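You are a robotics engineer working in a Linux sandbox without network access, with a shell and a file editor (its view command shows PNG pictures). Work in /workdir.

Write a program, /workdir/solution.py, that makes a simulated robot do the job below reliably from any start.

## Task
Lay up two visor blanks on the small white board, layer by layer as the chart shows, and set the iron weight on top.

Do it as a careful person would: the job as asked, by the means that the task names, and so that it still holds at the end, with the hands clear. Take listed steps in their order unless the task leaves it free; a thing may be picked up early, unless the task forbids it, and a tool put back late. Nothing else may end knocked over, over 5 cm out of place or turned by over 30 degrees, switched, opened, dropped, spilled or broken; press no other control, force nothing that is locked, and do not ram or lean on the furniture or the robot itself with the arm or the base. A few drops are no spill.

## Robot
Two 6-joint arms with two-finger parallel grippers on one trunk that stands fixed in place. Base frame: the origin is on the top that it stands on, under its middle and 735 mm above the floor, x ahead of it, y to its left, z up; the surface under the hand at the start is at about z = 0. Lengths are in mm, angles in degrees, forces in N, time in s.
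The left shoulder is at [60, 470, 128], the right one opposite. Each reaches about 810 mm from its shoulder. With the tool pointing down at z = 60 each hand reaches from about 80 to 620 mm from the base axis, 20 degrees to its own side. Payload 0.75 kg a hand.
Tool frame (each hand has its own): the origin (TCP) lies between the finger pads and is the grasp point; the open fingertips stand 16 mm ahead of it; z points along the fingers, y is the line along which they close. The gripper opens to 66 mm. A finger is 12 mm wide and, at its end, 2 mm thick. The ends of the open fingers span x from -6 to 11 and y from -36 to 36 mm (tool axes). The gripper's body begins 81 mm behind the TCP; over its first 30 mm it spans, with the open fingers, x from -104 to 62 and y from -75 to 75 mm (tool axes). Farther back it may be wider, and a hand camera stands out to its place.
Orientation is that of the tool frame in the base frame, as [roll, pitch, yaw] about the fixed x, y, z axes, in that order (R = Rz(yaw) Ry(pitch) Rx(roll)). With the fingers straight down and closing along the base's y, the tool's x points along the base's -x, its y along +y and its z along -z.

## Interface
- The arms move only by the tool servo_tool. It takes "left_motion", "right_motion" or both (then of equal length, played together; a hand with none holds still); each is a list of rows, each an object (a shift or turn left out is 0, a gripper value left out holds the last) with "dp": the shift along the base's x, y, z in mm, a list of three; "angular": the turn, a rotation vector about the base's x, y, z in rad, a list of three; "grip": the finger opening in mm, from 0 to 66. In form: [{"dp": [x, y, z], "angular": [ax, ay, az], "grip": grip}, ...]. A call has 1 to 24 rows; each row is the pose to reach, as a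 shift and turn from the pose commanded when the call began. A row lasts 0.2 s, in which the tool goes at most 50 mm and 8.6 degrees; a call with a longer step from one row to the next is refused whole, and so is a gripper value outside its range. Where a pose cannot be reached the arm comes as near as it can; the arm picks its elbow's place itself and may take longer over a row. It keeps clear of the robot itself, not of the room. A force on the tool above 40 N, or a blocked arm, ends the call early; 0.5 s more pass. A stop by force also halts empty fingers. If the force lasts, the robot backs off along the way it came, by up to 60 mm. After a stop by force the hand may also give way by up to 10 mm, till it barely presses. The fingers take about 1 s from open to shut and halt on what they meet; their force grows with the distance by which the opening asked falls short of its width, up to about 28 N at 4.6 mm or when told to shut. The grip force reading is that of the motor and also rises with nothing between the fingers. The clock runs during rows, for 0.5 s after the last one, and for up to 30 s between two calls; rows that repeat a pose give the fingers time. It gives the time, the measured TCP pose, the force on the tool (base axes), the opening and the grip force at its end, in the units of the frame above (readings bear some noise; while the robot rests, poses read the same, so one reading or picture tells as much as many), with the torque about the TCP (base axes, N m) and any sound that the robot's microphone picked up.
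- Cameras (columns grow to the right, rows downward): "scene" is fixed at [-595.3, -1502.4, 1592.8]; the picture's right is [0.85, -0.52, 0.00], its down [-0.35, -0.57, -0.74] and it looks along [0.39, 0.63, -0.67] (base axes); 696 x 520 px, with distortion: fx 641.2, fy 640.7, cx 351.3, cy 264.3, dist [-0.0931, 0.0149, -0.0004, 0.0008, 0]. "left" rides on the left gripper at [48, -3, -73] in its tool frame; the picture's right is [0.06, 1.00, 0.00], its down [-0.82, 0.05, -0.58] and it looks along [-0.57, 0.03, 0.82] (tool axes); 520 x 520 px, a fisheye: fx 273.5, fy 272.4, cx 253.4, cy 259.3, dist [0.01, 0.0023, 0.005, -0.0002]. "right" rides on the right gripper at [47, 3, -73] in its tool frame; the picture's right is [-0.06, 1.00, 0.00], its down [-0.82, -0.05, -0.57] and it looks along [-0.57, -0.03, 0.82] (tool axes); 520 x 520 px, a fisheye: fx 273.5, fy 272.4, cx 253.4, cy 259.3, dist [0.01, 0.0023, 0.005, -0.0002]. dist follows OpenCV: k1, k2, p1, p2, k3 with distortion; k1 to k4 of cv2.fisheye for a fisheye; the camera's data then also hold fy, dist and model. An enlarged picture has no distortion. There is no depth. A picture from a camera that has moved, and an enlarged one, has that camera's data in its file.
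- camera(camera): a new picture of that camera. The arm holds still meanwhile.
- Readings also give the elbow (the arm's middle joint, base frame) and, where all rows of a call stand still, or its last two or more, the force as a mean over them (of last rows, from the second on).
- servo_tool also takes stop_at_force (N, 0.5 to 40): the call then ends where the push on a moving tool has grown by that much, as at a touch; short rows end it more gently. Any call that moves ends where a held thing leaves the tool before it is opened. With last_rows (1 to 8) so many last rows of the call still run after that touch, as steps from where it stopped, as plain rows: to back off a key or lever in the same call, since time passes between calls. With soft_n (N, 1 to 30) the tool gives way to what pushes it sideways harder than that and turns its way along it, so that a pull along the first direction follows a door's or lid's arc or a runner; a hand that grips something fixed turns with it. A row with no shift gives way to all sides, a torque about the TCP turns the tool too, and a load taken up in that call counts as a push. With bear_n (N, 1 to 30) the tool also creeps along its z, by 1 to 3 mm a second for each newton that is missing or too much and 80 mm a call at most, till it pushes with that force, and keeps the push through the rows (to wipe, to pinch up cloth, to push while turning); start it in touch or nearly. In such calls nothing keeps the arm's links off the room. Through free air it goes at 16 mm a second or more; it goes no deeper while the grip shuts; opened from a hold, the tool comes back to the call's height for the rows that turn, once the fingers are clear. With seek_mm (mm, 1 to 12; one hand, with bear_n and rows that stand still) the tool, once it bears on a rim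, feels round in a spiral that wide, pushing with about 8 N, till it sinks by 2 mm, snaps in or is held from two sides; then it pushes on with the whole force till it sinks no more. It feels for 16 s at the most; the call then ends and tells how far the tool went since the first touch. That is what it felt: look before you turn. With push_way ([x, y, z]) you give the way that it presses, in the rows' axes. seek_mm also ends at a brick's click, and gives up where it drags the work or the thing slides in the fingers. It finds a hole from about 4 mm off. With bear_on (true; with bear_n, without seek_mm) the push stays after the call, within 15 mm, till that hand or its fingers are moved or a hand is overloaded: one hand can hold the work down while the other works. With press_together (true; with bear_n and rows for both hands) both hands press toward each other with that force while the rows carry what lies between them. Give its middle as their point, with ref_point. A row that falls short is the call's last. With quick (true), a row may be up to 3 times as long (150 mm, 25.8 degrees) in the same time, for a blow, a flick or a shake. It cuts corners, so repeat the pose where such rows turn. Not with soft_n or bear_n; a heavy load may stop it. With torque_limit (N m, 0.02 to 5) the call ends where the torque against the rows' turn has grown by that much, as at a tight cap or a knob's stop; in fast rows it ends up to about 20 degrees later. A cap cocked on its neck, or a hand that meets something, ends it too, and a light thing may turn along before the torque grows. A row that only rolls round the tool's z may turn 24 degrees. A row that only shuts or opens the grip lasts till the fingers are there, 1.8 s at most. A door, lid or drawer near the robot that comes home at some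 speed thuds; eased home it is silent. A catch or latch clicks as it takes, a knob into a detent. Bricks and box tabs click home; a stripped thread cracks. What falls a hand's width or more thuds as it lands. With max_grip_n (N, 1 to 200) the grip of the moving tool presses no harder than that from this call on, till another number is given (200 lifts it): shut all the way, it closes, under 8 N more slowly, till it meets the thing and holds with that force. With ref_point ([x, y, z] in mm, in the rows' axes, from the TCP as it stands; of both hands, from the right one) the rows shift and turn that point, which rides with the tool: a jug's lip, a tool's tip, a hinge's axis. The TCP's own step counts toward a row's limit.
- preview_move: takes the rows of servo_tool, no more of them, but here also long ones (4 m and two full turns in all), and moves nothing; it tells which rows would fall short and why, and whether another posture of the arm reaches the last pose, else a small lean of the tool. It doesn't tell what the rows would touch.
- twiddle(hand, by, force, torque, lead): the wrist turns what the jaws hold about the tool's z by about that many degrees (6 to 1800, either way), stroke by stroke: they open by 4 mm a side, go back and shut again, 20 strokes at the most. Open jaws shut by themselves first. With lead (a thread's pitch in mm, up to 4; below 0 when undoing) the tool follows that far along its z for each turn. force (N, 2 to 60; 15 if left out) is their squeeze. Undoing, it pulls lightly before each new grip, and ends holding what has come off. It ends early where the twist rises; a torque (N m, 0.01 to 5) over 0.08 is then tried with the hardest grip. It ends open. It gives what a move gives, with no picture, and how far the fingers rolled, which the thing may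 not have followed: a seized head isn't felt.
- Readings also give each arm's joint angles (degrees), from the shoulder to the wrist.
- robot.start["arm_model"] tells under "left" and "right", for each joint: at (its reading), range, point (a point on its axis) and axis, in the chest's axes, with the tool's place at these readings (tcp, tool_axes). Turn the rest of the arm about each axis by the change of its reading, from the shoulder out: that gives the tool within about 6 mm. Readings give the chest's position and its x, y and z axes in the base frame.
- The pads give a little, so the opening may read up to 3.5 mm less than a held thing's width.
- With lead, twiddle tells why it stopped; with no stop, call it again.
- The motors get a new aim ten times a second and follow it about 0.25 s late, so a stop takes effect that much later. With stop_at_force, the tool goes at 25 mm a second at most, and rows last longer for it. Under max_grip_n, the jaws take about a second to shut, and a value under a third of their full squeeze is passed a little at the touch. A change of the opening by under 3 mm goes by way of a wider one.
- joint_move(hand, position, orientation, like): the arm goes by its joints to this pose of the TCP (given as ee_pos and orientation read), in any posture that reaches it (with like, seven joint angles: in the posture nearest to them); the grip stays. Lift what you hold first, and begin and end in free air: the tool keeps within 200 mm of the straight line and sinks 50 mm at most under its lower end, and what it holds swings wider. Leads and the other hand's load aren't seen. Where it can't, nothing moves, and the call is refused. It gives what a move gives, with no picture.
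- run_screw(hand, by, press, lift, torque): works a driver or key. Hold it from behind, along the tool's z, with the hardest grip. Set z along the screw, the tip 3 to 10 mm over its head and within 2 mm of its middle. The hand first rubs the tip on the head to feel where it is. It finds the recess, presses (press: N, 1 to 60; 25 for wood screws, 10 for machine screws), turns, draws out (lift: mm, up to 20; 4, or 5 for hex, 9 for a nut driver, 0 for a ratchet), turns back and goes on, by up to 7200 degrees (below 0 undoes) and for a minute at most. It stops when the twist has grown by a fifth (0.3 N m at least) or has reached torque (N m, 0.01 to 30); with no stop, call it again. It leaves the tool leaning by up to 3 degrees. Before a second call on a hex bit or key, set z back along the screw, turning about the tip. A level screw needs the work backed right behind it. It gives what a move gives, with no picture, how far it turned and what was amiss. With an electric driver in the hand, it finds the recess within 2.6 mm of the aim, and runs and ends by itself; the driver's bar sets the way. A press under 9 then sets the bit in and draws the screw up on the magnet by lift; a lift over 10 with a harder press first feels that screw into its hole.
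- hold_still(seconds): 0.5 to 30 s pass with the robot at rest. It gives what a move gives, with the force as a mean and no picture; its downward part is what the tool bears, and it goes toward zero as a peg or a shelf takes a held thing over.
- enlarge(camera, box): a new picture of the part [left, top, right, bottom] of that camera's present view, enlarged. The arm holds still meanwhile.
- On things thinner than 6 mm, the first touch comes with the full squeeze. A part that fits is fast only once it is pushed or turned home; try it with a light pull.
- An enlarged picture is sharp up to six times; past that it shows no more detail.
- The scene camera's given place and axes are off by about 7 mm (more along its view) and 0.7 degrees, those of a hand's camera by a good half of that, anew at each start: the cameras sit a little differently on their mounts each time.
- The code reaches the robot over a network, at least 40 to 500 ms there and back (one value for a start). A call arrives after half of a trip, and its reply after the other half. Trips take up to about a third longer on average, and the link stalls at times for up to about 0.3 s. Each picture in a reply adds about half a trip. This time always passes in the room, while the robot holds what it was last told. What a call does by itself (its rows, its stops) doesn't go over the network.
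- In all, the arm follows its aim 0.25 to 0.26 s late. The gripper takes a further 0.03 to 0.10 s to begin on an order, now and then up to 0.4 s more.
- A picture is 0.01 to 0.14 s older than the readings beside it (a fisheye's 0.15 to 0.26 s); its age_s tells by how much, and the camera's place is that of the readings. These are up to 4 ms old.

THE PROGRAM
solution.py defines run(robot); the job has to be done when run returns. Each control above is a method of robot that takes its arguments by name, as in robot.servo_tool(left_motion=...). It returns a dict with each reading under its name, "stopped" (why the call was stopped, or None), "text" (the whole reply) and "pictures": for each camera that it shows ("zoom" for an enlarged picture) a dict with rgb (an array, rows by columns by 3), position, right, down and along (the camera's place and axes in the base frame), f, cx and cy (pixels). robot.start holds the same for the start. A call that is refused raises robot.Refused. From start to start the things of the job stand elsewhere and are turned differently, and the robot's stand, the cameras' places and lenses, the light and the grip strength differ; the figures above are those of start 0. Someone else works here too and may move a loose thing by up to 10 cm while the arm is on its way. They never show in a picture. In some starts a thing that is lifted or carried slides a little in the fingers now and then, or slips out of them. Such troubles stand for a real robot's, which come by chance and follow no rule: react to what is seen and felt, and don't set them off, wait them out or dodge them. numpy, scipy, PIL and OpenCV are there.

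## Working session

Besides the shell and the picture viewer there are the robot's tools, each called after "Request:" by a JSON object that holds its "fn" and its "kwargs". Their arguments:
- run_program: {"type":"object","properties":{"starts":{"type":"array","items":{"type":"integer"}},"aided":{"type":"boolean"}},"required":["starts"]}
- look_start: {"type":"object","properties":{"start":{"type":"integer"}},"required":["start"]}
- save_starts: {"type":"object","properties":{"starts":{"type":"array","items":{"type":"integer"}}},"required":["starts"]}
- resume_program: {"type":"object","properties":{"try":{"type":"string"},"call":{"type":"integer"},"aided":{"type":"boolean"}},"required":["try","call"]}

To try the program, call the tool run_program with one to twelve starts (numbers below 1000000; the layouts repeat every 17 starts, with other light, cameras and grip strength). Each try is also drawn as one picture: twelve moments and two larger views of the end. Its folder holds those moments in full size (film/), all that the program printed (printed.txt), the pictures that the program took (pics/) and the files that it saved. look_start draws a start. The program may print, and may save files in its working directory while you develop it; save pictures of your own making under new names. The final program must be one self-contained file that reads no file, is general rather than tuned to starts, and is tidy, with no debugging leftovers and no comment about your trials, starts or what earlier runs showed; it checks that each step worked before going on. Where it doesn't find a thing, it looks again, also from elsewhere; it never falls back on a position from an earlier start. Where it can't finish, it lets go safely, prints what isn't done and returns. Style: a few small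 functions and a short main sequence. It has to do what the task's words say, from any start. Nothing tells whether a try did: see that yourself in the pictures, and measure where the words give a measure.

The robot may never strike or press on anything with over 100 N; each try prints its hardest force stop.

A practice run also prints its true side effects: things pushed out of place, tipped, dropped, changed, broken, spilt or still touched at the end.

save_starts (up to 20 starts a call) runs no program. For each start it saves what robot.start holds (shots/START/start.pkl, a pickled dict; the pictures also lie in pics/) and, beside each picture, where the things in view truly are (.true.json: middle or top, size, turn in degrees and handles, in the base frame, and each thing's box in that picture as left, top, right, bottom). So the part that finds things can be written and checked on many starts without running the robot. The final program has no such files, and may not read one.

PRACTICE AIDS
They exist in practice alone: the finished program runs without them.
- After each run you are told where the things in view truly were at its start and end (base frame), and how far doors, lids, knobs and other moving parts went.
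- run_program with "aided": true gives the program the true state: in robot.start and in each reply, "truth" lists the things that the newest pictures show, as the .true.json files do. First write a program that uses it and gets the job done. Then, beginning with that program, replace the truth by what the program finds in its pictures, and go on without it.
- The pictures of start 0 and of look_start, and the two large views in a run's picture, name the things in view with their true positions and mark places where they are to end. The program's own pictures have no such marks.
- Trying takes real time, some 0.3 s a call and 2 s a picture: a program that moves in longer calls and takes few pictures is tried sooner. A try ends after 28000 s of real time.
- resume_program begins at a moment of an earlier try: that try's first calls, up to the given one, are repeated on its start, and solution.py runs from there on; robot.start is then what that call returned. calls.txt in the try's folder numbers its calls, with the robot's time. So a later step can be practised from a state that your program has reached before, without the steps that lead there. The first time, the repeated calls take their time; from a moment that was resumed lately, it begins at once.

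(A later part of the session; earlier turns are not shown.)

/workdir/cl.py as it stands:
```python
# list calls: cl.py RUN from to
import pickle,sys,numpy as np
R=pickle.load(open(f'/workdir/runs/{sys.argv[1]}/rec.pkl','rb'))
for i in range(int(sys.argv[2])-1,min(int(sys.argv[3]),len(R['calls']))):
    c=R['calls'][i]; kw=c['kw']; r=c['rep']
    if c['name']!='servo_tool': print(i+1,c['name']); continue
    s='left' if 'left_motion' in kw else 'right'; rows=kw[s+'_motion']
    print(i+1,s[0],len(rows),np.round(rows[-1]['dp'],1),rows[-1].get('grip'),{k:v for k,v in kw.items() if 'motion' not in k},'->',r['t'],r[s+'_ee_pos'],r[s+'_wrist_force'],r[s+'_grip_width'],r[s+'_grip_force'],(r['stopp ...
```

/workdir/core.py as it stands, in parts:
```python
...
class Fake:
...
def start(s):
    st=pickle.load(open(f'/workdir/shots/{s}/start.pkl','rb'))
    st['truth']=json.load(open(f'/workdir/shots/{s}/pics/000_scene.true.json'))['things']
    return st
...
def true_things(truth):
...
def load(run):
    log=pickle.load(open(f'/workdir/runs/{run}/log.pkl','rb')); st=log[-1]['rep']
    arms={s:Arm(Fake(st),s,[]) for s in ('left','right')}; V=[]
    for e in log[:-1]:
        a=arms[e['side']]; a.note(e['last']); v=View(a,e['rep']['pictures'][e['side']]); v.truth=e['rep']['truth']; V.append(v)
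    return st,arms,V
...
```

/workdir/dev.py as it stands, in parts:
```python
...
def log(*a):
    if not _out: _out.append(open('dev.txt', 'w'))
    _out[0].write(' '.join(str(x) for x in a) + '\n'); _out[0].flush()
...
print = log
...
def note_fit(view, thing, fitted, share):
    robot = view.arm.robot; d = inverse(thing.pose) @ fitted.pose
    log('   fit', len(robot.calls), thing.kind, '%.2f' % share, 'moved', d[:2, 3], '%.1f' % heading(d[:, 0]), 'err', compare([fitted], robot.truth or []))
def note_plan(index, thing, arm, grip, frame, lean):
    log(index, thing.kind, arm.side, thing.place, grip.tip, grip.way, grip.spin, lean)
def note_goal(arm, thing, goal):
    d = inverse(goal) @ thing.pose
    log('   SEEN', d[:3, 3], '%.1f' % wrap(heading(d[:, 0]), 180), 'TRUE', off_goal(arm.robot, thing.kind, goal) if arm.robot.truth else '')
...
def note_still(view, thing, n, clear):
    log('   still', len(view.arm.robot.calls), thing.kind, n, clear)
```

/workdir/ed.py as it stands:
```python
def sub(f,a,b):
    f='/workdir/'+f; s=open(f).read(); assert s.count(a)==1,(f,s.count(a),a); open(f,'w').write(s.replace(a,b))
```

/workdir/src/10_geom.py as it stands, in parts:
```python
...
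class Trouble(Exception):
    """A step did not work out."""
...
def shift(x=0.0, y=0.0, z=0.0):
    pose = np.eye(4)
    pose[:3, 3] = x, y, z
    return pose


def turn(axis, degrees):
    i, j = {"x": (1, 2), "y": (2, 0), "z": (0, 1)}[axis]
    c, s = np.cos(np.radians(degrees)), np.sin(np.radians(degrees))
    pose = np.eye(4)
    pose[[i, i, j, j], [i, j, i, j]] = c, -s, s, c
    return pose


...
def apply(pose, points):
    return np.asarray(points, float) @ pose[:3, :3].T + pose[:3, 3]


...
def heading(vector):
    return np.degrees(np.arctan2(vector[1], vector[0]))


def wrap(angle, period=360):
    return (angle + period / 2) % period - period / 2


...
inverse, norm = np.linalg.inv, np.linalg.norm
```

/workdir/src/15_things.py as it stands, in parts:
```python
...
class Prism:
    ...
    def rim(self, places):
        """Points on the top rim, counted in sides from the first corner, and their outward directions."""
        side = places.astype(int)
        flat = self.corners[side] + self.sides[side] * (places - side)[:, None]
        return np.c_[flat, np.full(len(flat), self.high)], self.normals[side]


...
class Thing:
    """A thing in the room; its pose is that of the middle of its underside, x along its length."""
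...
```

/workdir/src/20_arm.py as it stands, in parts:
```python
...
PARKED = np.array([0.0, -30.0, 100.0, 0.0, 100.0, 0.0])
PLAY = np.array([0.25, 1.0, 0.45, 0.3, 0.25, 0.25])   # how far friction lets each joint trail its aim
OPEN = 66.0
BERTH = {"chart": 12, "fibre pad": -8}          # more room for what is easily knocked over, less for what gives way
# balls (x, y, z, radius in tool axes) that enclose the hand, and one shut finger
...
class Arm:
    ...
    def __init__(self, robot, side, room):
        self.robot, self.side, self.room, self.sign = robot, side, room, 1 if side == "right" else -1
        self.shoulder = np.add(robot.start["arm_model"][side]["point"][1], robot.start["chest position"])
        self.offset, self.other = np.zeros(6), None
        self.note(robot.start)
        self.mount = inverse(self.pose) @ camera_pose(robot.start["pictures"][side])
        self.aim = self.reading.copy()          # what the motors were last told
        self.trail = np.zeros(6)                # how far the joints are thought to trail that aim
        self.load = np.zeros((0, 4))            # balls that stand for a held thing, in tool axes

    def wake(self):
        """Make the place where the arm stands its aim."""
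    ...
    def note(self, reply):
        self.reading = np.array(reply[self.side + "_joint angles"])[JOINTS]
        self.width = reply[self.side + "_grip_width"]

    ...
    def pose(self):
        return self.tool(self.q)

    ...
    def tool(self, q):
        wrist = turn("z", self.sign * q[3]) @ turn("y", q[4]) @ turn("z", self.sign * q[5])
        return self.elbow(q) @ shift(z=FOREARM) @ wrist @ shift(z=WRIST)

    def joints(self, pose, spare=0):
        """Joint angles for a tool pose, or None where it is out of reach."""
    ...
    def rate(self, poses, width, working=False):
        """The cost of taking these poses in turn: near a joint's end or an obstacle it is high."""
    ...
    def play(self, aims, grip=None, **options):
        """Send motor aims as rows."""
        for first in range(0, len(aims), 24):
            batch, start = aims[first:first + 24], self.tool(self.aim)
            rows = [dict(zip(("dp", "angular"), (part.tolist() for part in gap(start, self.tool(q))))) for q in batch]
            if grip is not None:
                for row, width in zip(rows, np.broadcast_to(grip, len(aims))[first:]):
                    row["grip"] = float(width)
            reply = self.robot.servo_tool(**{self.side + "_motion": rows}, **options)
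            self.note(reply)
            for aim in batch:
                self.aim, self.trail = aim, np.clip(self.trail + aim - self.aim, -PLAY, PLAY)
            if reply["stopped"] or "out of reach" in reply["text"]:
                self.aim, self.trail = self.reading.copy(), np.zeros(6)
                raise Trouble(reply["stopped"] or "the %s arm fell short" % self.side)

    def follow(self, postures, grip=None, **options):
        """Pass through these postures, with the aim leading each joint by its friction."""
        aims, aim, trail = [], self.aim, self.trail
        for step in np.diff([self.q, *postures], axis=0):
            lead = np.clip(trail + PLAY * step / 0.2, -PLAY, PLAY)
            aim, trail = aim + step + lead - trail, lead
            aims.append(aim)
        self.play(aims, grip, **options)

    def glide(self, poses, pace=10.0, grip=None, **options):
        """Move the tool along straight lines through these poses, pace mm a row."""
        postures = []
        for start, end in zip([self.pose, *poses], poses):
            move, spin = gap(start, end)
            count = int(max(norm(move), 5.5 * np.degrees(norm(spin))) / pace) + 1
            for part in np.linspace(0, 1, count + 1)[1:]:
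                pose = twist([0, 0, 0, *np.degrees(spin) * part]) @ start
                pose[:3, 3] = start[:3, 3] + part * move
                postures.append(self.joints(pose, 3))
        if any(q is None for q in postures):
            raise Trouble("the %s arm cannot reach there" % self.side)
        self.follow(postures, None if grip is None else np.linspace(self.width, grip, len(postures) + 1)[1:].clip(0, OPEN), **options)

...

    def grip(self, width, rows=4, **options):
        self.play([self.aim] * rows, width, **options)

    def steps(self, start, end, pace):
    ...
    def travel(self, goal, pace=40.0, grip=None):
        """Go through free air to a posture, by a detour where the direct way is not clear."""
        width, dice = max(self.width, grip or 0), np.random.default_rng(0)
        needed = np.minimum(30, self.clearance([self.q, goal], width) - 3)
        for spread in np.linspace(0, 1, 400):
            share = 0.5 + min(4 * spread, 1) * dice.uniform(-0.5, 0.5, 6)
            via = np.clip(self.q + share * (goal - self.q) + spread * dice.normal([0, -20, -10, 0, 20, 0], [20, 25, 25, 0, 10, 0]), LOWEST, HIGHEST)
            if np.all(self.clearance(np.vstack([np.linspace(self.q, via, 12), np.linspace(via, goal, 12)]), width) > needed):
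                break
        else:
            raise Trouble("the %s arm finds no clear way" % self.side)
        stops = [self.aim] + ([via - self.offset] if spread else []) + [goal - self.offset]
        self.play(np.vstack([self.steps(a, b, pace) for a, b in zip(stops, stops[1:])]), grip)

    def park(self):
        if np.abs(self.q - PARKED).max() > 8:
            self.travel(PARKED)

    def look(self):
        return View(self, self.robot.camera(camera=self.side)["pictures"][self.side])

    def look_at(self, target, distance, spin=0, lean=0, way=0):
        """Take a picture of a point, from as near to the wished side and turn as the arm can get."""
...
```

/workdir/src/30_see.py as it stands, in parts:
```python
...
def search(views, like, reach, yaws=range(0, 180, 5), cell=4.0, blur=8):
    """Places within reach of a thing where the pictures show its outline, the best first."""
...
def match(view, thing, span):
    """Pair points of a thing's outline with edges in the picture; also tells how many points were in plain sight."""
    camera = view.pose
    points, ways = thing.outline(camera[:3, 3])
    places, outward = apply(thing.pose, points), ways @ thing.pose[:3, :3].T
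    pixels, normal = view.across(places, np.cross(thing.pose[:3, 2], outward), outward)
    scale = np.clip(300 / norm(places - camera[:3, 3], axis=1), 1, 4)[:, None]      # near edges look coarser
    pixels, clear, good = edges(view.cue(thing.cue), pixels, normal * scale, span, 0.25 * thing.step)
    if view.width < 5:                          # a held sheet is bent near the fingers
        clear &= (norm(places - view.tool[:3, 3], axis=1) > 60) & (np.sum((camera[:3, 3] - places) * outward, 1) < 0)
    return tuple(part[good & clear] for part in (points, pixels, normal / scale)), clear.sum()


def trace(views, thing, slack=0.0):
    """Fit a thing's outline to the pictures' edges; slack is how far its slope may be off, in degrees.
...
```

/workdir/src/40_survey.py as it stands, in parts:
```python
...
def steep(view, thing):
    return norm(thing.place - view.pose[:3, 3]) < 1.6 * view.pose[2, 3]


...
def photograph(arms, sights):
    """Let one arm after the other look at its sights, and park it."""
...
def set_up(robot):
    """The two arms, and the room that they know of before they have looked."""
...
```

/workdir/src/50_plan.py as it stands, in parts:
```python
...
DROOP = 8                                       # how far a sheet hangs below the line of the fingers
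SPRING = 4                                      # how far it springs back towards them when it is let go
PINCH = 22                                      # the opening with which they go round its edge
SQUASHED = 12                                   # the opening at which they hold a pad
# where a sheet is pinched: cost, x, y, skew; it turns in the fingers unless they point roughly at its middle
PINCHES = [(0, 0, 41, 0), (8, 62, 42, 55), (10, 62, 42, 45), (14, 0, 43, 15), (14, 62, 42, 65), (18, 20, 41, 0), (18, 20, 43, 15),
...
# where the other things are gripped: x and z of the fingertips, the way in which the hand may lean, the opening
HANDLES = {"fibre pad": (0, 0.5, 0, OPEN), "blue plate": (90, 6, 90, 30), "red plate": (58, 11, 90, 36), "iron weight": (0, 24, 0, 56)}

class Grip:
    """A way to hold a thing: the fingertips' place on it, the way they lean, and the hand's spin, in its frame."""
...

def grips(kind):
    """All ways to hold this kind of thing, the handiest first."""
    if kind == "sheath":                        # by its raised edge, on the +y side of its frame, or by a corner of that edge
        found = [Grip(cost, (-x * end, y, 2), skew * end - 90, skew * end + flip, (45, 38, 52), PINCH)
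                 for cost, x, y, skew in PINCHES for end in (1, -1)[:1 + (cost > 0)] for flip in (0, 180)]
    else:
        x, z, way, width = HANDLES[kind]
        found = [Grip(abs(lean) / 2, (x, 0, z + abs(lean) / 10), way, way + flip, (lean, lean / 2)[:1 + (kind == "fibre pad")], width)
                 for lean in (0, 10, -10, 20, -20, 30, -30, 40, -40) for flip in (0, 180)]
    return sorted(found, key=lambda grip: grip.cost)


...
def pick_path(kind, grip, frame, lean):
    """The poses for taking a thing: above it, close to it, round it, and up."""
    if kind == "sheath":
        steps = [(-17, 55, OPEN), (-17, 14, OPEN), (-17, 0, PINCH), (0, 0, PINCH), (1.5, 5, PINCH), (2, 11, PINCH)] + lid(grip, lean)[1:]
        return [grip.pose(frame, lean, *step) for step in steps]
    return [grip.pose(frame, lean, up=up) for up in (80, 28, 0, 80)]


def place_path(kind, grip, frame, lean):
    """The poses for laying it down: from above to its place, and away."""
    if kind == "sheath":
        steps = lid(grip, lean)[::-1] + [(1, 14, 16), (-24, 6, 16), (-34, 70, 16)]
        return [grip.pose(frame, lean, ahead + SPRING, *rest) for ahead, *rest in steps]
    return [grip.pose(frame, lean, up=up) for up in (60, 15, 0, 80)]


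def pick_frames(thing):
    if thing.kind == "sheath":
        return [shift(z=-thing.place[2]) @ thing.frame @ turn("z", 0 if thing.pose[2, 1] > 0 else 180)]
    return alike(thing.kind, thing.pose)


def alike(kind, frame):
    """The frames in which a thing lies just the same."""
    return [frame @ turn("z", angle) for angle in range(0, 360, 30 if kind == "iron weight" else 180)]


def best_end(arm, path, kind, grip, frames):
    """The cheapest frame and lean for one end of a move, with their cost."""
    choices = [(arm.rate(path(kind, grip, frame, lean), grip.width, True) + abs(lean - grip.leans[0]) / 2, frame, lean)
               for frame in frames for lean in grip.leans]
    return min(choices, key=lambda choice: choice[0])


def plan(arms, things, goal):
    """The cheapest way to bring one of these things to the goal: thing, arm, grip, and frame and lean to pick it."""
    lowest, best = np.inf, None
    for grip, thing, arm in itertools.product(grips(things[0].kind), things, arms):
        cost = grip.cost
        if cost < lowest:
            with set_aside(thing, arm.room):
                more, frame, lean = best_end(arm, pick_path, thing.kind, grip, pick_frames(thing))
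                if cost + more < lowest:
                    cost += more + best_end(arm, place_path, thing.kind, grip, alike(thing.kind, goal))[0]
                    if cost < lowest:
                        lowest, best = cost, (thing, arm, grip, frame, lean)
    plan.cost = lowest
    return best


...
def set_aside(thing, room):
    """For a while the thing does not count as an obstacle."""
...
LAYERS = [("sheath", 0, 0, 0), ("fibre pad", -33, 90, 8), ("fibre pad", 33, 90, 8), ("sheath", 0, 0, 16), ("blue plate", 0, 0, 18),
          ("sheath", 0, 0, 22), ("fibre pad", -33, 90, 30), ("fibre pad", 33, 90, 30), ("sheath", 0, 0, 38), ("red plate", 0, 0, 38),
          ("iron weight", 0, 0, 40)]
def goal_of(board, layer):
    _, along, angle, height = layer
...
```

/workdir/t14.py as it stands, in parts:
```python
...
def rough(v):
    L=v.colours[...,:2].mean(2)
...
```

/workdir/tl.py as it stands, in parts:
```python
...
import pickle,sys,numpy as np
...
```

Request:
{"fn": "resume_program", "kwargs": {"try": "011_start3", "call": 74, "aided": true}}

```text
start 3: the program ran to its end; ended at 597 s after 166 calls; force stops 0; side effects: none; picture: runs/025_start3/film.png
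truly, at the start (base frame, mm): sheath piece middle [255.0, 195.0, 7.0], its own corners [[305.0, 126.0, 12.0], [305.0, 265.0, 12.0], [207.0, 266.0, 1.0], [206.0, 124.0, 1.0]], 100% lying open; sheath piece middle [255.0, 365.0, 7.0], its own corners [[305.0, 295.0, 12.0], [304.0, 435.0, 12.0], [205.0, 435.0, 1.0], [204.0, 294.0, 1.0]], 100% lying open; sheath piece middle [395.0, 195.0, 7.0], its own corners [[445.0, 124.0, 12.0], [443.0, 264.0, 12.0], [346.0, 264.0, 1.0], [346.0, 125.0, 1.0]], 100% lying open; sheath piece middle [395.0, 365.0, 7.0], its own corners [[445.0, 295.0, 12.0], [444.0, 434.0, 12.0], [344.0, 436.0, 1.0], [344.0, 295.0, 1.0]], 100% lying open; fibre pad middle [430.0, 60.0, 7.0]; fibre pad middle [430.0, -35.0, 7.0]; fibre pad middle [430.0, -130.0, 7.0]; fibre pad middle [405.0, -226.0, 7.0]; blue parting plate middle [130.0, -252.0, 11.0], turned -55.0 degrees; red press plate middle [463.0, -356.0, 13.0], turned -18.0 degrees; iron weight middle [259.0, -508.0, 23.0], turned -70.0 degrees; small white board middle [193.0, -16.0, 8.0], turned -161.0 degrees; layer chart middle [621.0, -24.0, 133.0], turned -88.0 degrees
truly, at the end (base frame, mm): sheath piece middle [255.0, 195.0, 7.0], its own corners [[305.0, 126.0, 12.0], [305.0, 265.0, 12.0], [207.0, 266.0, 1.0], [206.0, 124.0, 1.0]], 100% lying open; sheath piece middle [255.0, 365.0, 7.0], its own corners [[305.0, 295.0, 12.0], [304.0, 435.0, 12.0], [205.0, 435.0, 1.0], [204.0, 294.0, 1.0]], 100% lying open; sheath piece middle [395.0, 195.0, 7.0], its own corners [[445.0, 124.0, 12.0], [443.0, 264.0, 12.0], [346.0, 264.0, 1.0], [346.0, 125.0, 1.0]], 100% lying open; sheath piece middle [395.0, 365.0, 7.0], its own corners [[445.0, 295.0, 12.0], [444.0, 434.0, 12.0], [344.0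, 436.0, 1.0], [344.0, 295.0, 1.0]], 100% lying open; fibre pad middle [434.0, 65.0, 7.0]; fibre pad middle [436.0, -28.0, 7.0]; fibre pad middle [427.0, -125.0, 7.0]; fibre pad middle [406.0, -228.0, 7.0]; blue parting plate middle [130.0, -252.0, 11.0], turned -55.0 degrees; red press plate middle [463.0, -356.0, 13.0], turned -18.0 degrees; iron weight middle [259.0, -508.0, 23.0], turned -70.0 degrees; small white board middle [193.0, -16.0, 8.0], turned -161.0 degrees; layer chart middle [621.0, -24.0, 133.0], turned -88.0 degrees
```

```bash
cd /workdir; grep -v "fit " runs/025_start3/dev.txt | cut -c1-130
```

```text
closeA right 10 [ 406. -224.    0.]
   down 5 tip [ 406.6 -226.3    1.1] w 66.0 [1.7, 1.9, 3.0] 0.0 
   !! call 6 stopped in row 5 (right hand): the held thing left the tool; the commanded pose is now the measured one t: 206.2
TROUBLE stopped in row 5 (right hand): the held thing left the tool; the commanded pose is now the measured one
closeB right 10 [ 430. -128.    0.]
   down 16 tip [ 427.7 -132.1    1.5] w 65.7 [-6.7, -8.0, 0.8] 0.0 
   shut 17 tip [ 428.8 -131.     2.1] w 10.2 [-2.8, -3.5, 1.3] 3.9 
   up 18 tip [ 429.2 -129.4   75.4] w 6.5 [-1.5, -0.4, -5.4] 6.7 
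   TRUTH fibre pad [430.0, -35.0, 7.0]
   TRUTH fibre pad [430.0, -128.0, 84.0]
   TRUTH fibre pad [404.0, -226.0, 7.0]
   swung 20 tip [ 431.3 -133.6   81.7] w 6.5 [10.0, 10.5, 0.4] 6.1 
    [[392.0, -104.0, 3.0], [391.0, -146.0, 3.0], [467.0, -149.0, 3.0], [469.0, -107.0, 2.0]] 16.0
closeC right 10 [430. -36.   0.]
   down 33 tip [429.  -35.4   1.1] w 66.0 [0.0, 2.7, 2.0] 0.1 
   shut 34 tip [430.8 -37.5   0.7] w 3.7 [0.9, 1.2, 1.3] 12.6 
   up 35 tip [429.3 -34.2  72.6] w 3.7 [-0.4, -0.2, -6.4] 12.0 
   TRUTH fibre pad [430.0, 60.0, 7.0]
   TRUTH fibre pad [429.0, -32.0, 82.0]
   TRUTH fibre pad [430.0, -127.0, 7.0]
TROUBLE the right arm cannot reach there
closeD left -10 [430.  60.   0.]
   down 44 tip [429.8  58.9   1.3] w 65.4 [5.8, -6.3, 11.4] 0.0 
   shut 45 tip [429.1  57.8   1.4] w 7.1 [2.1, -2.3, 5.8] 8.8 
   !! call 46 stopped in row 3 (left hand): the held thing left the tool; the commanded pose is now the measured one t: 308.5
TROUBLE stopped in row 3 (left hand): the held thing left the tool; the commanded pose is now the measured one
closeA right 10 [ 428.  -127.6   -0. ]
   down 58 tip [ 432.3 -128.5    0.9] w 65.7 [5.2, 6.1, 1.3] 0.0 
   shut 60 tip [ 432.3 -129.2    0.7] w 24.2 [4.4, 5.5, 2.7] 2.3 
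   up 61 tip [ 433.7 -126.4   75.6] w 12.1 [0.1, -0.5, -6.1] 2.8 
   TRUTH fibre pad [430.0, -31.0, 7.0]
   TRUTH fibre pad [431.0, -125.0, 82.0]
   TRUTH fibre pad [404.0, -226.0, 7.0]
   swung 63 tip [ 432.3 -128.3   83. ] w 9.0 [10.7, 9.6, -0.1] 3.3 
    [[389.0, -102.0, 3.0], [389.0, -145.0, 3.0], [466.0, -146.0, 3.0], [466.0, -104.0, 3.0]] 15.0
closeB right 10 [428.8 -32.4  -0. ]
   down 75 tip [429.2 -32.5   1.4] w 66.0 [2.6, 3.2, 4.6] 0.1 
   shut 76 tip [428.2 -31.5   0.4] w 53.3 [2.6, 3.9, 8.2] 3.5 
   up 77 tip [431.2 -30.8  80.1] w 13.9 [-3.2, -2.8, -4.5] 0.7 
   TRUTH fibre pad [429.0, 58.0, 7.0]
   TRUTH fibre pad [432.0, -29.0, 88.0]
   TRUTH fibre pad [427.0, -124.0, 7.0]
TROUBLE the right arm cannot reach there
closeC left 10 [430.8  58.1  -0. ]
   down 86 tip [429.   57.    1.6] w 66.0 [2.2, -3.0, 3.3] 0.1 
   shut 87 tip [429.2  56.8   1.2] w 1.2 [-0.2, -2.0, 6.4] 31.8 
   up 88 tip [427.8  55.5  77. ] w 0.9 [-1.0, 1.4, -5.9] 31.6 
   TRUTH fibre pad [427.0, 57.0, 87.0]
   TRUTH fibre pad [433.0, -28.0, 7.0]
   swung 90 tip [428.7  57.5  86.8] w 0.9 [-10.0, 12.3, -2.8] 32.2 
    [[393.0, 83.0, 3.0], [393.0, 41.0, 3.0], [470.0, 41.0, 3.0], [470.0, 83.0, 3.0]] 16.0
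closeD right 10 [ 405.1 -226.6   -0. ]
   down 102 tip [ 403.5 -227.7    1.3] w 66.0 [-7.7, -6.0, 0.4] 0.0 
   !! call 103 stopped in row 7 (right hand): the held thing left the tool; the commanded pose is now the measured one t: 449.6
TROUBLE stopped in row 7 (right hand): the held thing left the tool; the commanded pose is now the measured one
closeA right 10 [432.9 -29.6  -0. ]
   down 111 tip [431.6 -29.7   1.8] w 66.0 [2.0, 2.6, 4.1] 0.0 
   shut 113 tip [430.2 -28.2   1. ] w 13.6 [-0.9, 0.7, 5.0] 2.6 
   up 114 tip [434.4 -30.   74.1] w 9.3 [0.7, 1.1, -3.9] 2.9 
   TRUTH fibre pad [431.0, 62.0, 7.0]
   TRUTH fibre pad [435.0, -28.0, 83.0]
   TRUTH fibre pad [427.0, -124.0, 7.0]
TROUBLE the right arm cannot reach there
closeB left 10 [431.1  59.5  -0. ]
   down 123 tip [430.7  61.7   2.3] w 65.4 [2.7, -3.3, 4.2] 0.1 
   shut 124 tip [431.1  63.7   0.8] w 33.8 [0.0, -0.8, 8.1] 3.8 
   up 125 tip [429.5  59.7  78.1] w 6.2 [-0.1, 2.3, -5.7] 7.4 
   TRUTH fibre pad [430.0, 60.0, 87.0]
   TRUTH fibre pad [436.0, -28.0, 7.0]
   swung 127 tip [433.   61.5  85.6] w 6.2 [-8.5, 12.1, -2.5] 7.4 
    [[394.0, 47.0, 3.0], [471.0, 41.0, 3.0], [474.0, 83.0, 3.0], [397.0, 89.0, 3.0]] 16.0
closeC right 10 [ 405.3 -226.5   -0. ]
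   down 139 tip [ 404.6 -225.9    1.8] w 65.7 [3.0, 1.1, 4.4] 0.0 
   shut 140 tip [ 405.1 -226.9    0.5] w 1.6 [2.3, 1.1, 7.7] 32.0 
   up 141 tip [ 408.8 -224.9   78.7] w 1.2 [-0.9, -0.4, -6.3] 32.0 [-63. -62. -60.] c[395.0, 195.0, 7.0]
   TRUTH fibre pad [427.0, -124.0, 7.0]
   TRUTH fibre pad [410.0, -223.0, 88.0]
   swung 144 tip [ 405.2 -226.8   84.5] w 1.2 [-9.2, -6.2, -2.8] 31.9 
    [[366.0, -245.0, 3.0], [442.0, -252.0, 3.0], [446.0, -210.0, 3.0], [370.0, -202.0, 3.0]] 15.0
closeD right 10 [ 426.5 -125.    -0. ]
   down 162 tip [ 425.9 -125.1    0.7] w 66.0 [9.1, 11.2, -0.3] 0.1 
   !! call 163 stopped in row 8 (right hand): the held thing left the tool; the commanded pose is now the measured one t: 591.7
TROUBLE stopped in row 8 (right hand): the held thing left the tool; the commanded pose is now the measured one
```

```bash
cd /workdir; for r in 005_start8 006_start8 021_start8; do echo $r; python3 tl.py $r 2>&1 | cut -c1-200 | head -8; done; python3 cl.py 021_start8 20 44 | cut -c1-120; python3 - <<'E'
import pickle,glob,numpy as np
for f in sorted(glob.glob('/workdir/runs/*/rec.pkl')):
    R=pickle.load(open(f,'rb')); print(f.split('/')[-2],len(R['calls']),end='; ')
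E
```

```text
005_start8
Traceback (most recent call last):
  File "/workdir/tl.py", line 3, in <module>
    R=pickle.load(open(f'/workdir/runs/{sys.argv[1]}/rec.pkl','rb')); a=int(sys.argv[2]) if len(sys.argv)>2 else 0; b=int(sys.argv[3]) if len(sys.argv)>3 else 9999
                  ~~~~^^^^^^^^^^^^^^^^^^^^^^^^^^^^^^^^^^^^^^^^^^^^^
FileNotFoundError: [Errno 2] No such file or directory: '/workdir/runs/005_start8/rec.pkl'
006_start8
Traceback (most recent call last):
  File "/workdir/tl.py", line 3, in <module>
    R=pickle.load(open(f'/workdir/runs/{sys.argv[1]}/rec.pkl','rb')); a=int(sys.argv[2]) if len(sys.argv)>2 else 0; b=int(sys.argv[3]) if len(sys.argv)>3 else 9999
                  ~~~~^^^^^^^^^^^^^^^^^^^^^^^^^^^^^^^^^^^^^^^^^^^^^
FileNotFoundError: [Errno 2] No such file or directory: '/workdir/runs/006_start8/rec.pkl'
021_start8
82 sheath [372, 465, 94]
87 sheath [240, 98, 23]
92 sheath [248, 98, 17]
110 fibre [265, 111, 27]
128 fibre [246, 133, 42]
133 fibre [264, 103, 30] | fibre [244, 138, 46]
20 camera
21 l 20 [-58.8 384.7  58.2] None {} -> 40.8 [283.1, 469.4, 320.6] [5.6, -1.3, 5.5] 65.9 0.0 
22 r 12 [128.  227.5  -6.6] 66.0 {} -> 43.8 [406.1, -243.7, 312.4] [-11.0, -7.5, -10.3] 65.9 0.0 
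23 camera
24 r 16 [   1.3 -193.7    0. ] 66.0 {} -> 47.7 [412.7, -434.1, 305.5] [12.1, 1.4, 7.4] 65.9 0.1 
25 camera
26 r 8 [-205.9  -34.3  -20. ] 66.0 {} -> 50.0 [205.9, -470.0, 295.4] [6.4, 1.1, 5.5] 65.9 0.0 
27 camera
28 r 21 [-35.3 230.   20. ] 66.0 {} -> 54.9 [165.8, -243.0, 313.8] [-2.8, -6.5, -5.7] 65.9 0.1 
29 camera
30 r 17 [38.6 95.5  0.5] 66.0 {} -> 59.1 [204.2, -148.0, 312.1] [-2.6, -7.8, -6.1] 65.9 0.1 
31 camera
32 r 11 [-11.7  47.3 -13.4] 66.0 {} -> 62.0 [195.6, -93.1, 291.4] [3.8, 8.8, 5.3] 65.9 0.0 
33 camera
34 r 11 [ 152.2 -141.3  -33.1] 66.0 {} -> 64.9 [346.2, -235.7, 261.3] [6.1, 6.7, 3.0] 65.9 0.1 
35 camera
36 r 12 [ -7.2 153.6  -6. ] 66.0 {} -> 68.0 [337.9, -88.0, 258.7] [-5.5, -9.7, -5.3] 65.9 0.1 
37 camera
38 r 18 [ -60.  -384.6   58.7] None {} -> 72.3 [283.3, -468.1, 319.5] [7.4, 0.6, 5.3] 65.9 0.1 
39 r 24 [  57.7  418.7 -125.1] 66.0 {} -> 89.0 [335.1, -55.5, 192.1] [-8.8, -8.7, -2.8] 65.9 0.0 
40 r 6 [-50.1  74.5 -41.6] 66.0 {} -> 90.7 [285.9, 18.8, 150.1] [-6.9, -10.8, -2.2] 65.9 0.0 
41 camera
42 r 16 [-50.6  57.8  26.4] 66.0 {} -> 94.7 [235.7, 79.5, 175.5] [-4.9, -21.1, -6.4] 65.9 0.0 
43 camera
44 r 21 [-107.4 -203.9  -49.9] 66.0 {} -> 99.9 [128.7, -123.1, 122.0] [1.3, 11.3, -0.4] 65.9 0.0 
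007_start4 132; 008_start0 10; 008_start2 84; 009_start0 20; 009_start2 73; 010_start2 27; 011_start3 74; 011_start6 65; 012_start3 13; 013_start3 24; 014_start3 114; 015_start3 32; 016_start3 102; 017_start3 130; 018_start3 55; 019_start3 113; 020_start3 70; 021_start1 332; 021_start12 259; 021_start4 548; 021_start8 171; 022_start3 38; 023_start3 81; 024_start3 373; 025_start3 166; 
```

```bash
cd /workdir; ls runs/005_start8 runs/006_start8 runs/021_start8; python3 - <<'E'
import pickle,numpy as np
for r in ('005_start8','006_start8'):
    try: L=pickle.load(open(f'/workdir/runs/{r}/log.pkl','rb'))
    except Exception as e: print(e); continue
    print(r,[(i,e.get('side'),[t['centre'] for t in e['rep']['truth'] if 'weight' in t['name']]) for i,e in enumerate(L) if any('weight' in t['name'] for t in e['rep']['truth'])])
R=pickle.load(open('/workdir/runs/021_start8/rec.pkl','rb'))
print([t['centre'] for t in R['start']['truth'] if 'weight' in t['name']])
print([(i+1,[t['centre'] for t in c['rep']['truth'] if 'weight' in t['name']]) for i,c in enumerate(R['calls']) if c['name']=='camera' and any('weight' in t['name'] for t in c['rep']['truth'])])
E
tail -20 runs/021_start8/dev.txt | cut -c1-160
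```

```text
runs/005_start8:
calls.txt
film
film.png
log.pkl
pics
printed.txt
solution.py

runs/006_start8:
calls.txt
dev.txt
film
film.png
log.pkl
pics
poses.pkl
printed.txt
solution.py

runs/021_start8:
calls.txt
dev.txt
film
film.png
pics
printed.txt
rec.pkl
solution.py
005_start8 [(0, 'left', [[197.0, -320.0, 23.0]]), (1, 'left', [[197.0, -320.0, 23.0]]), (2, 'left', [[197.0, -320.0, 23.0]]), (3, 'left', [[197.0, -320.0, 23.0]]), (4, 'left', [[197.0, -320.0, 23.0]]), (5, 'left', [[197.0, -320.0, 23.0]]), (6, 'left', [[197.0, -320.0, 23.0]]), (7, 'left', [[197.0, -320.0, 23.0]])]
006_start8 [(0, 'right', [[197.0, -320.0, 23.0]]), (1, 'left', [[197.0, -320.0, 23.0]]), (2, 'left', [[197.0, -320.0, 23.0]]), (3, 'left', [[197.0, -320.0, 23.0]]), (4, 'left', [[197.0, -320.0, 23.0]]), (5, 'left', [[197.0, -320.0, 23.0]]), (6, 'left', [[197.0, -320.0, 23.0]]), (7, 'left', [[197.0, -320.0, 23.0]]), (8, 'left', [[197.0, -320.0, 23.0]]), (9, 'left', [[197.0, -320.0, 23.0]]), (10, 'left', [[197.0, -320.0, 23.0]]), (11, 'left', [[197.0, -320.0, 23.0]]), (12, 'left', [[197.0, -320.0, 23.0]]), (13, 'left', [[197.0, -320.0, 23.0]]), (14, 'left', [[197.0, -320.0, 23.0]]), (15, 'left', [[197.0, -320.0, 23.0]]), (16, 'left', [[197.0, -320.0, 23.0]]), (17, 'left', [[197.0, -320.0, 23.0]]), (18, 'left', [[197.0, -320.0, 23.0]]), (19, 'left', [[197.0, -320.0, 23.0]]), (20, 'left', [[197.0, -320.0, 23.0]]), (21, 'right', [[197.0, -320.0, 23.0]]), (22, 'right', [[197.0, -320.0, 23.0]]), (23, 'right', [[197.0, -320.0, 23.0]]), (24, 'right', [[197.0, -320.0, 23.0]]), (25, 'right', [[234.0, -408.0, 23.0]]), (26, 'right', [[234.0, -408.0, 23.0]]), (27, 'right', [[234.0, -408.0, 23.0]]), (28, 'right', [[234.0, -408.0, 23.0]]), (29, 'right', [[234.0, -408.0, 23.0]]), (30, 'right', [[234.0, -408.0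, 23.0]]), (31, 'right', [[234.0, -408.0, 23.0]]), (32, 'right', [[234.0, -408.0, 23.0]]), (33, 'right', [[234.0, -408.0, 23.0]]), (34, 'right', [[234.0, -408.0, 23.0]]), (35, None, [[197.0, -320.0, 23.0]])]
[[197.0, -320.0, 23.0]]
[(5, [[197.0, -320.0, 23.0]]), (7, [[197.0, -320.0, 23.0]]), (9, [[197.0, -320.0, 23.0]]), (12, [[197.0, -320.0, 23.0]]), (14, [[197.0, -320.0, 23.0]]), (16, [[197.0, -320.0, 23.0]]), (18, [[197.0, -320.0, 23.0]]), (20, [[197.0, -320.0, 23.0]]), (23, [[197.0, -320.0, 23.0]]), (25, [[197.0, -320.0, 23.0]]), (27, [[197.0, -320.0, 23.0]]), (29, [[197.0, -320.0, 23.0]]), (31, [[197.0, -320.0, 23.0]]), (33, [[197.0, -320.0, 23.0]]), (35, [[197.0, -320.0, 23.0]]), (37, [[197.0, -320.0, 23.0]]), (41, [[197.0, -320.0, 23.0]]), (43, [[197.0, -320.0, 23.0]]), (45, [[197.0, -320.0, 23.0]]), (48, [[197.0, -320.0, 23.0]]), (52, [[197.0, -320.0, 23.0]]), (55, [[197.0, -320.0, 23.0]]), (57, [[197.0, -320.0, 23.0]]), (59, [[197.0, -320.0, 23.0]]), (62, [[197.0, -320.0, 23.0]]), (65, [[197.0, -320.0, 23.0]]), (68, [[197.0, -320.0, 23.0]]), (72, [[197.0, -320.0, 23.0]]), (82, [[197.0, -320.0, 23.0]]), (87, [[197.0, -320.0, 23.0]]), (92, [[197.0, -320.0, 23.0]]), (96, [[197.0, -320.0, 23.0]]), (110, [[197.0, -320.0, 23.0]]), (115, [[197.0, -320.0, 23.0]]), (128, [[197.0, -320.0, 23.0]]), (133, [[197.0, -320.0, 23.0]]), (135, [[197.0, -320.0, 23.0]]), (137, [[197.0, -320.0, 23.0]]), (139, [[197.0, -320.0, 23.0]]), (141, [[197.0, -320.0, 23.0]]), (143, [[197.0, -320.0, 23.0]]), (145, [[197.0, -320.0, 23.0]]), (147, [[197.0, -320.0, 23.0]]), (149, [[197.0, -320.0, 23.0]]), (151, [[197.0, -320.0, 23.0]]), (153, [[197.0, -320.0, 23.0]]), (156, [[197.0, -320.0, 23.0]]), (158, [[197.0, -320.0, 23.0]]), (160, [[197.0, -320.0, 23.0]]), (162, [[197.0, -320.0, 23.0]]), (164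, [[197.0, -320.0, 23.0]]), (166, [[197.0, -320.0, 23.0]]), (168, [[197.0, -320.0, 23.0]]), (170, [[197.0, -320.0, 23.0]])]
   shut 121 tip [429.2 -29.8   3. ] w 11.5 [2.6, -4.7, -0.2] 2.7 
   up 122 tip [426.9 -32.6  82.5] w 11.5 [-0.3, 2.4, -5.3] 3.2 
   low 128 tip [242.6 132.2  38. ] w 11.5 [-6.9, 8.2, 1.4] 3.4 
   still 128 white board 18 18
   set 129 tip [242.3 131.4  25.2] w 11.5 [2.6, -1.4, 6.4] 3.2 
   fit 133 fibre pad 0.42 moved [0.5 5.2] -0.8 err fibre  [ -0.4   0.9 -28.5] -7.9
Traceback (most recent call last):
  File "solution.py", line 1042, in run
    lay(arms, board, index)
    ~~~^^^^^^^^^^^^^^^^^^^^
  File "solution.py", line 928, in lay
    find(arm, thing)
    ~~~~^^^^^^^^^^^^
  File "solution.py", line 1054, in find
    else: old(arm, thing)
          ~~~^^^^^^^^^^^^
  File "solution.py", line 816, in find
    raise Trouble("the %s cannot be found" % thing.kind)
<run_path>.Trouble: the fibre pad cannot be found
```

```bash
cd /workdir; python3 - <<'E'
from ed import sub
sub('src/20_arm.py','''OPEN = 66.0
''','''OPEN, EMPTY = 66.0, 0.7                         # finger openings: the widest, and one with nothing between
''')
sub('src/20_arm.py','''            reply = self.robot.servo_tool(**{self.side + "_motion": rows}, **options)
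''','''            try:
                reply = self.robot.servo_tool(**{self.side + "_motion": rows}, **options)
            except self.robot.Refused as refusal:
                raise Trouble(str(refusal)) from refusal
''')
sub('src/20_arm.py','''                raise Trouble(reply["stopped"] or "the %s arm fell short" % self.side)
''','''                raise Trouble(reply["stopped"] or "the %s arm fell short" % self.side)
            if len(self.load) and self.width < EMPTY:
                raise Trouble("the %s hand holds nothing" % self.side)
''')
sub('src/20_arm.py','''    def grip(self, width, rows=4, **options):
        self.play([self.aim] * rows, width, **options)
''','''    def grip(self, width, force=200):
        self.play([self.aim] * 7, width, max_grip_n=force)
''')
sub('src/20_arm.py','''    def follow(self, postures, grip=None, **options):''','''    def follow(self, postures, grip=None):''')
sub('src/20_arm.py','''        self.play(aims, grip, **options)
''','''        self.play(aims, grip)
''')
sub('src/20_arm.py','''    def glide(self, poses, pace=10.0, grip=None, **options):''','''    def glide(self, poses, pace=10.0, grip=None):''')
sub('src/20_arm.py','''.clip(0, OPEN), **options)''','''.clip(0, OPEN))''')
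sub('src/20_arm.py','''        width, dice = max(self.width, grip or 0), np.random.default_rng(0)
''','''        if goal is None:
            raise Trouble("the %s arm cannot reach there" % self.side)
        width, dice = max(self.width, grip or 0), np.random.default_rng(0)
''')
sub('src/20_arm.py','''        self.load = np.zeros((0, 4))            # balls that stand for a held thing, in tool axes
''','''        self.load = np.zeros((0, 4))            # balls that stand for a held thing, in tool axes
        self.failed = []                        # grips that have gone wrong
''')
sub('src/30_see.py','''# a held sheet is bent near the fingers
        clear &= (norm(places - view.tool[:3, 3], axis=1) > 60) & (np.sum((camera[:3, 3] - places) * outward, 1) < 0)''','''# a held sheet hides what is near the fingers
        clear &= norm(places - view.tool[:3, 3], axis=1) > 60''')
sub('src/50_plan.py','SPRING = 4 ','SPRING = 2 ')
sub('src/50_plan.py','''SQUASHED = 12                                   # the opening at which they hold a pad
''','')
sub('src/50_plan.py','''def grips(kind):''','''@functools.cache
def grips(kind):''')
sub('src/50_plan.py','''        cost = grip.cost
        if cost < lowest:''','''        cost = grip.cost + 10 * arm.failed.count(grip)
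        if cost < lowest:''')
sub('src/50_plan.py','''"fibre pad": (0, 0.5, 0, OPEN)''','''"fibre pad": (0, 1, 0, OPEN)''')
E
cat > src/60_do.py <<'E'


# ---------------------------------------------------------------- finding again

def refit(view, thing):
    """Bring a thing's place up to date from a picture; tells whether it was there."""
    fitted, share, _ = trace([view], thing)
    note_fit(view, thing, fitted, share)
    if share > 0.45:
        thing.pose = fitted.pose
    return share > 0.45


def still_there(view, thing):
    """Whether the edges of a thing that are in sight show where they should."""
    (points, *_), clear = match(view, thing, 6)
    note_still(view, thing, len(points), clear)
    return len(points) >= 0.55 * clear


def find(arm, thing, heights=(0,)):
    """Look for a thing where it should be, then around there from other sides, then all over the table."""
    others = [other for other in arm.room if other.kind == thing.kind and other is not thing]
    views = [arm.look_at(thing.place, 250)]
    if views[0] and refit(views[0], thing):
        return
    for reach, sights in ((170, [(*thing.place, 330, 0, 25, way) for way in (90, -90)]), (620, None)):
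        views += [arm.look_at(np.array(sight[:3]), *sight[3:]) for sight in sights] if sights else photograph([arm, arm.other], overview)
        views = [view for view in views if view]
        roughs = [rough for z in heights for rough in search(views, Thing(thing.kind, shift(*thing.place[:2], z)), reach)[:5]
                  if all(norm(rough.place - other.place) > 20 for other in others)]
        traced = [trace([view for view in views if steep(view, rough)], rough, 6 * (len(heights) > 1)) for rough in roughs]
        fitted, share, _ = max(traced, key=lambda found: found[1], default=(None, 0, None))
        if share > 0.5:
            note_fit(views[0], thing, fitted, share)
            thing.pose = fitted.pose
            return
    raise Trouble("the %s cannot be found" % thing.kind)


def find_board(arm, board):
    """Find the board again; what has been laid on it has gone along."""
    before = board.pose
    find(arm, board)
    board.pose = min(alike(board.kind, board.pose), key=lambda pose: norm(pose[:3, 0] - before[:3, 0]))
    for thing in arm.room:
        if thing.laid:
            thing.pose = board.pose @ inverse(before) @ thing.pose
    arm.park()


# ---------------------------------------------------------------- handling

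def take(arm, thing, grip, frame, lean):
    """Grip a thing, after a close look at it, and lift it."""
    above, near = pick_path(thing.kind, grip, frame, lean)[:2]
    arm.travel(arm.joints(above), grip=OPEN)
    arm.glide([near])
    frame = inverse(thing.pose) @ frame
    if not refit(arm.look(), thing):
        raise Trouble("the %s has been moved" % thing.kind)
    frame = thing.pose @ frame
    path = pick_path(thing.kind, grip, frame, lean)[2:]
    arm.reach(path.pop(0), grip=grip.width)
    if thing.kind == "sheath":                  # the lower finger only ever moves forward, so that the edge stays on it
        arm.reach(path.pop(0))
        note("under", arm)
        arm.glide([path.pop(0)], 1.8)
        arm.glide([path.pop(0)], 1.0, grip=0)
        held = inverse(grip.pose(frame, 90 + DROOP)) @ frame
    else:
        note("down", arm)
        held = inverse(arm.pose) @ frame
    arm.grip(0, 10 if thing.kind == "fibre pad" else 200)
    note("shut", arm)
    if arm.width < EMPTY:
        raise Trouble("the %s was missed" % thing.kind)
    body = thing.parts[0]
    arm.load = np.c_[apply(held, body.rim(np.arange(8) / 8 * len(body.corners))[0]), np.full(8, 5)]
    arm.glide(path, 8)
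    note("up", arm)


def put(arm, thing, grip, frames, board=None):
    """Lay the held thing down in one of these frames, unless the board has gone from under it; tells whether it did."""
    cost, frame, lean = best_end(arm, place_path, thing.kind, grip, frames)
    if cost == np.inf:
        raise Trouble("the %s cannot be laid down there" % thing.kind)
    *descent, rest, away = place_path(thing.kind, grip, frame, lean)
    if thing.kind == "sheath":
        *descent, opened = descent
    arm.travel(arm.joints(descent[0]), 30)
    arm.glide(descent[1:], 7)
    if board and not still_there(arm.look(), board):
        arm.glide(descent[-2::-1], 7)
        return False
    arm.reach(descent[-1] if thing.kind == "sheath" else rest)
    note("set", arm)
    thing.pose, arm.load = frame, arm.load[:0]
    if thing.kind == "sheath":
        arm.glide([opened], 1.5, grip=16)
        arm.glide([rest], 3)
    else:
        arm.grip(grip.width)
    arm.glide([away])
    return True


def back_off(arm):
    """Open the hand and draw it back and up."""
    arm.load = arm.load[:0]
    for step in (lambda: arm.grip(max(arm.width, PINCH)), lambda: arm.glide([arm.pose @ shift(z=-20)], 6),
                 lambda: arm.glide([shift(z=50) @ arm.pose], 6)):
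        with contextlib.suppress(Trouble):
            step()


def carry(board, layer, thing, arm, grip, frame, lean):
    """Take a thing and lay it on the board. If that fails, it is put back, or marked to be sought where it was lost."""
    try:
        take(arm, thing, grip, frame, lean)
        if not put(arm, thing, grip, alike(thing.kind, goal_of(board, layer)), board):
            arm.park()
            find_board(arm.other, board)
            put(arm, thing, grip, alike(thing.kind, goal_of(board, layer)))
    except Trouble:
        arm.failed.append(grip)
        if len(arm.load):
            thing.pose = shift(*apply(arm.pose, arm.load[:, :3]).mean(0)[:2]) @ turn("z", thing.yaw)
            with contextlib.suppress(Trouble):
                arm.play([arm.aim] * 4, 0)
                put(arm, thing, grip, [frame])
        raise


def push(arm, path, sheet, way):
    """Push a sheet by its edge with both fingertips."""
    arm.travel(arm.joints(path[0]), grip=28)
    arm.glide([path[1]])
    arm.reach(path[2])
    note("behind", arm)
    arm.glide(path[3:5], 5)
    note("pushed", arm)
    sheet.pose = shift(*way) @ sheet.pose
    arm.glide(path[5:])


def improve(arms, things, board, layer):
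    """Make the move that brings one of these things towards its place; returns it, and the arm that moved it."""
    kind, goal = layer[0], goal_of(board, layer)
    lying = kind == "sheath" and things[0].place[2] > 12
    chosen = None if lying else plan(arms, things, goal)
    if chosen:
        (thing, arm), move = chosen[:2], lambda: carry(board, layer, *chosen)
        note_plan(0, *chosen)
    else:                                       # where the chart is in the hand's way, a sheet goes along its batten first
        pairs = [(things[0], goal)] if lying else free_places(things, arms[0].room)
        if not pairs:
            raise Trouble("no %s can be brought to the board" % kind)
        thing, place = pairs[0]
        arm, path, way = plan_push(arms, thing, place)
        move = lambda: push(arm, path, thing, way)
    with set_aside(thing, arm.room):
        try:
            move()
        except Trouble as trouble:
            print("Trying again:", trouble)
            back_off(arm)
    return thing, arm


def lies_at(thing, goal, within):
    """Whether a thing is within so many mm and degrees of its goal."""
    off = inverse(goal) @ thing.pose
    return norm(off[:2, 3]) < within and (thing.kind == "iron weight" or abs(wrap(heading(off[:, 0]), 180)) < within)


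def lay(arms, board, layer):
    """Lay one layer of the chart, and make sure that it lies right."""
    kind = layer[0]
    things = [thing for thing in arms[0].room if thing.kind == kind and not thing.laid]
    for attempt in range(8):
        for arm in arms:
            arm.park()
        thing, arm = improve(arms, things, board, layer)
        goal = goal_of(board, layer)
        find(arm, thing, (0, 16, goal[2, 3]))
        note_goal(arm, thing, goal)
        if lies_at(thing, goal, (15 if kind == "fibre pad" else 10) + attempt):     # a pad's ragged edge is seen less exactly
            thing.laid = True
            return
        things = [thing]
    raise Trouble("the %s does not come to lie right" % kind)
E
cat >> src/50_plan.py <<'E'


def free_places(things, room):
    """Pairs of a sheet and a place on its batten from which another one has been taken."""
    return [(sheet, batten.pose) for sheet in things for batten in room
            if (sheet.kind, batten.kind) == ("sheath", "batten") and abs(apply(inverse(sheet.frame), batten.place)[1]) < 25
            and all(norm(other.place - batten.place) > 100 for other in room if other.kind == "sheath")]


def plan_push(arms, sheet, goal):
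    """How to push a sheet along the axis on which it is farthest from its goal: the arm, its poses, and the sheet's way."""
    side = 90 * round(heading(-apply(inverse(goal), sheet.place)) / 90)
    frame, half = goal @ turn("z", side), 50 if side % 180 else 70
    short = -apply(inverse(frame), sheet.place)[0]
    steps = ((-short - 14, 70), (-short - 14, 15), (-short - 14, 0), (0, 0), (-10, 3), (-10, 70))
    choices = []
    with set_aside(sheet, arms[0].room):
        for arm, spin, lean in itertools.product(arms, (0, 180), (0, 15, -15, 30)):
            path = [Grip(0, (-half - 6, 0, 0), 0, spin, (), 28).pose(frame, lean, *step) for step in steps]
            choices.append((arm.rate([shift(z=12) @ pose for pose in path], 28, True) + abs(lean), arm, path))
    cost, arm, path = min(choices, key=lambda choice: choice[0])
    plan_push.cost = cost
    if cost == np.inf:
        raise Trouble("the sheath cannot be pushed into place")
    return arm, path, frame[:3, 0] * short
E
cat > t17.py <<'E'
exec(open('/workdir/core.py').read())
for s in range(17):
    st=start(s); arms,room=set_up(Fake(st)); T=true_things(st['truth']); room+=T+[Thing('batten',pick_frames(t)[0]) for t in T if t.kind=='sheath']
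    room[0].pose[1,3]=max(room[0].place[1],max(t.place[1] for t in T)+220)
    for a in arms: a.reading=PARKED.copy()
    board=[t for t in T if t.kind=='white board'][0]; free=list(T); out=[]
    for i,layer in enumerate(LAYERS):
        k=layer[0]; g=goal_of(board,layer); t=[t for t in free if t.kind==k][0]; free.remove(t)
        if k=='sheath':
            for d in ((12,0),(-12,0),(0,12),(0,-12)):
                t.pose=g@shift(*d)
                try: a,p,w=plan_push(arms,t,g); out.append('%s%d/%d'%(a.side[0],plan_push.cost,np.degrees(np.arccos(min(1,-p[0][2,2])))+.5))
                except Trouble: out.append('NONE')
            out.append('|')
        t.pose=g
    print(s,*out)
E
python3 t17.py
```

```text
0 r1/0 l1/0 r1/0 l1/0 | r0/0 l0/0 r0/0 l0/0 | NONE NONE r0/0 r0/0 | r4/0 l3/0 r0/0 l0/0 |
1 r1/0 l1/0 l1/0 l1/0 | l0/0 l0/0 l0/0 l0/0 | NONE NONE l0/0 l0/0 | r4/0 l3/0 l0/0 l0/0 |
2 r1/0 l1/0 l1/0 r1/0 | r0/0 l0/0 l0/0 l0/0 | NONE NONE l0/0 r0/0 | r3/0 l3/0 l0/0 l0/0 |
3 r10/0 l1/0 r1/0 r1/0 | r8/0 l0/0 r0/0 l0/0 | NONE NONE r0/0 r0/0 | r12/0 l3/0 r0/0 l0/0 |
4 l1/0 l1/0 l1/0 l1/0 | l0/0 l0/0 l0/0 l0/0 | NONE NONE l0/0 l0/0 | l3/0 l3/0 l0/0 l0/0 |
5 l3/0 l1/0 r1/0 l1/0 | l2/0 l0/0 l0/0 l0/0 | NONE NONE r0/0 l0/0 | l6/0 l3/0 r0/0 l0/0 |
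6 l1/0 l1/0 l1/0 l6/0 | l0/0 l0/0 l0/0 l4/0 | NONE NONE l0/0 l5/0 | l3/0 l3/0 l0/0 l4/0 |
7 l1/0 r1/0 r1/0 l1/0 | l0/0 r0/0 l0/0 l0/0 | NONE NONE r0/0 l0/0 | l3/0 r3/0 l0/0 l0/0 |
8 r1/0 l1/0 l1/0 l1/0 | l0/0 l0/0 l0/0 l0/0 | NONE NONE l0/0 l0/0 | r3/0 l4/0 l0/0 l0/0 |
9 l1/0 r1/0 r1/0 r1/0 | l0/0 r0/0 l0/0 r0/0 | NONE NONE l0/0 r0/0 | l3/0 r3/0 l0/0 r0/0 |
10 r1/0 l1/0 l1/0 r1/0 | r0/0 l0/0 l0/0 l0/0 | NONE NONE l0/0 l0/0 | r3/0 l4/0 l0/0 l0/0 |
11 r1/0 l1/0 l1/0 r1/0 | l0/0 l0/0 l0/0 l0/0 | NONE NONE l0/0 l0/0 | r4/0 l3/0 l0/0 l0/0 |
12 l1/0 l1/0 l1/0 r1/0 | l0/0 l0/0 l0/0 l0/0 | NONE NONE l0/0 r0/0 | r3/0 l3/0 l0/0 l0/0 |
13 r1/0 r1/0 r16/15 r1/0 | l0/0 r0/0 l15/15 r0/0 | NONE NONE l15/15 r0/0 | l3/0 r3/0 l15/15 r0/0 |
14 r1/0 l1/0 l1/0 l1/0 | l0/0 l0/0 l0/0 l0/0 | NONE NONE l0/0 r0/0 | r3/0 l3/0 l0/0 l0/0 |
15 l1/0 r3/0 r1/0 r1/0 | l0/0 r2/0 l0/0 r0/0 | NONE NONE l0/0 r0/0 | l3/0 r6/0 l0/0 r0/0 |
16 r1/0 l1/0 l1/0 l1/0 | r0/0 l0/0 l0/0 l0/0 | NONE NONE l0/0 r0/0 | r3/0 l4/0 l0/0 l0/0 |
```

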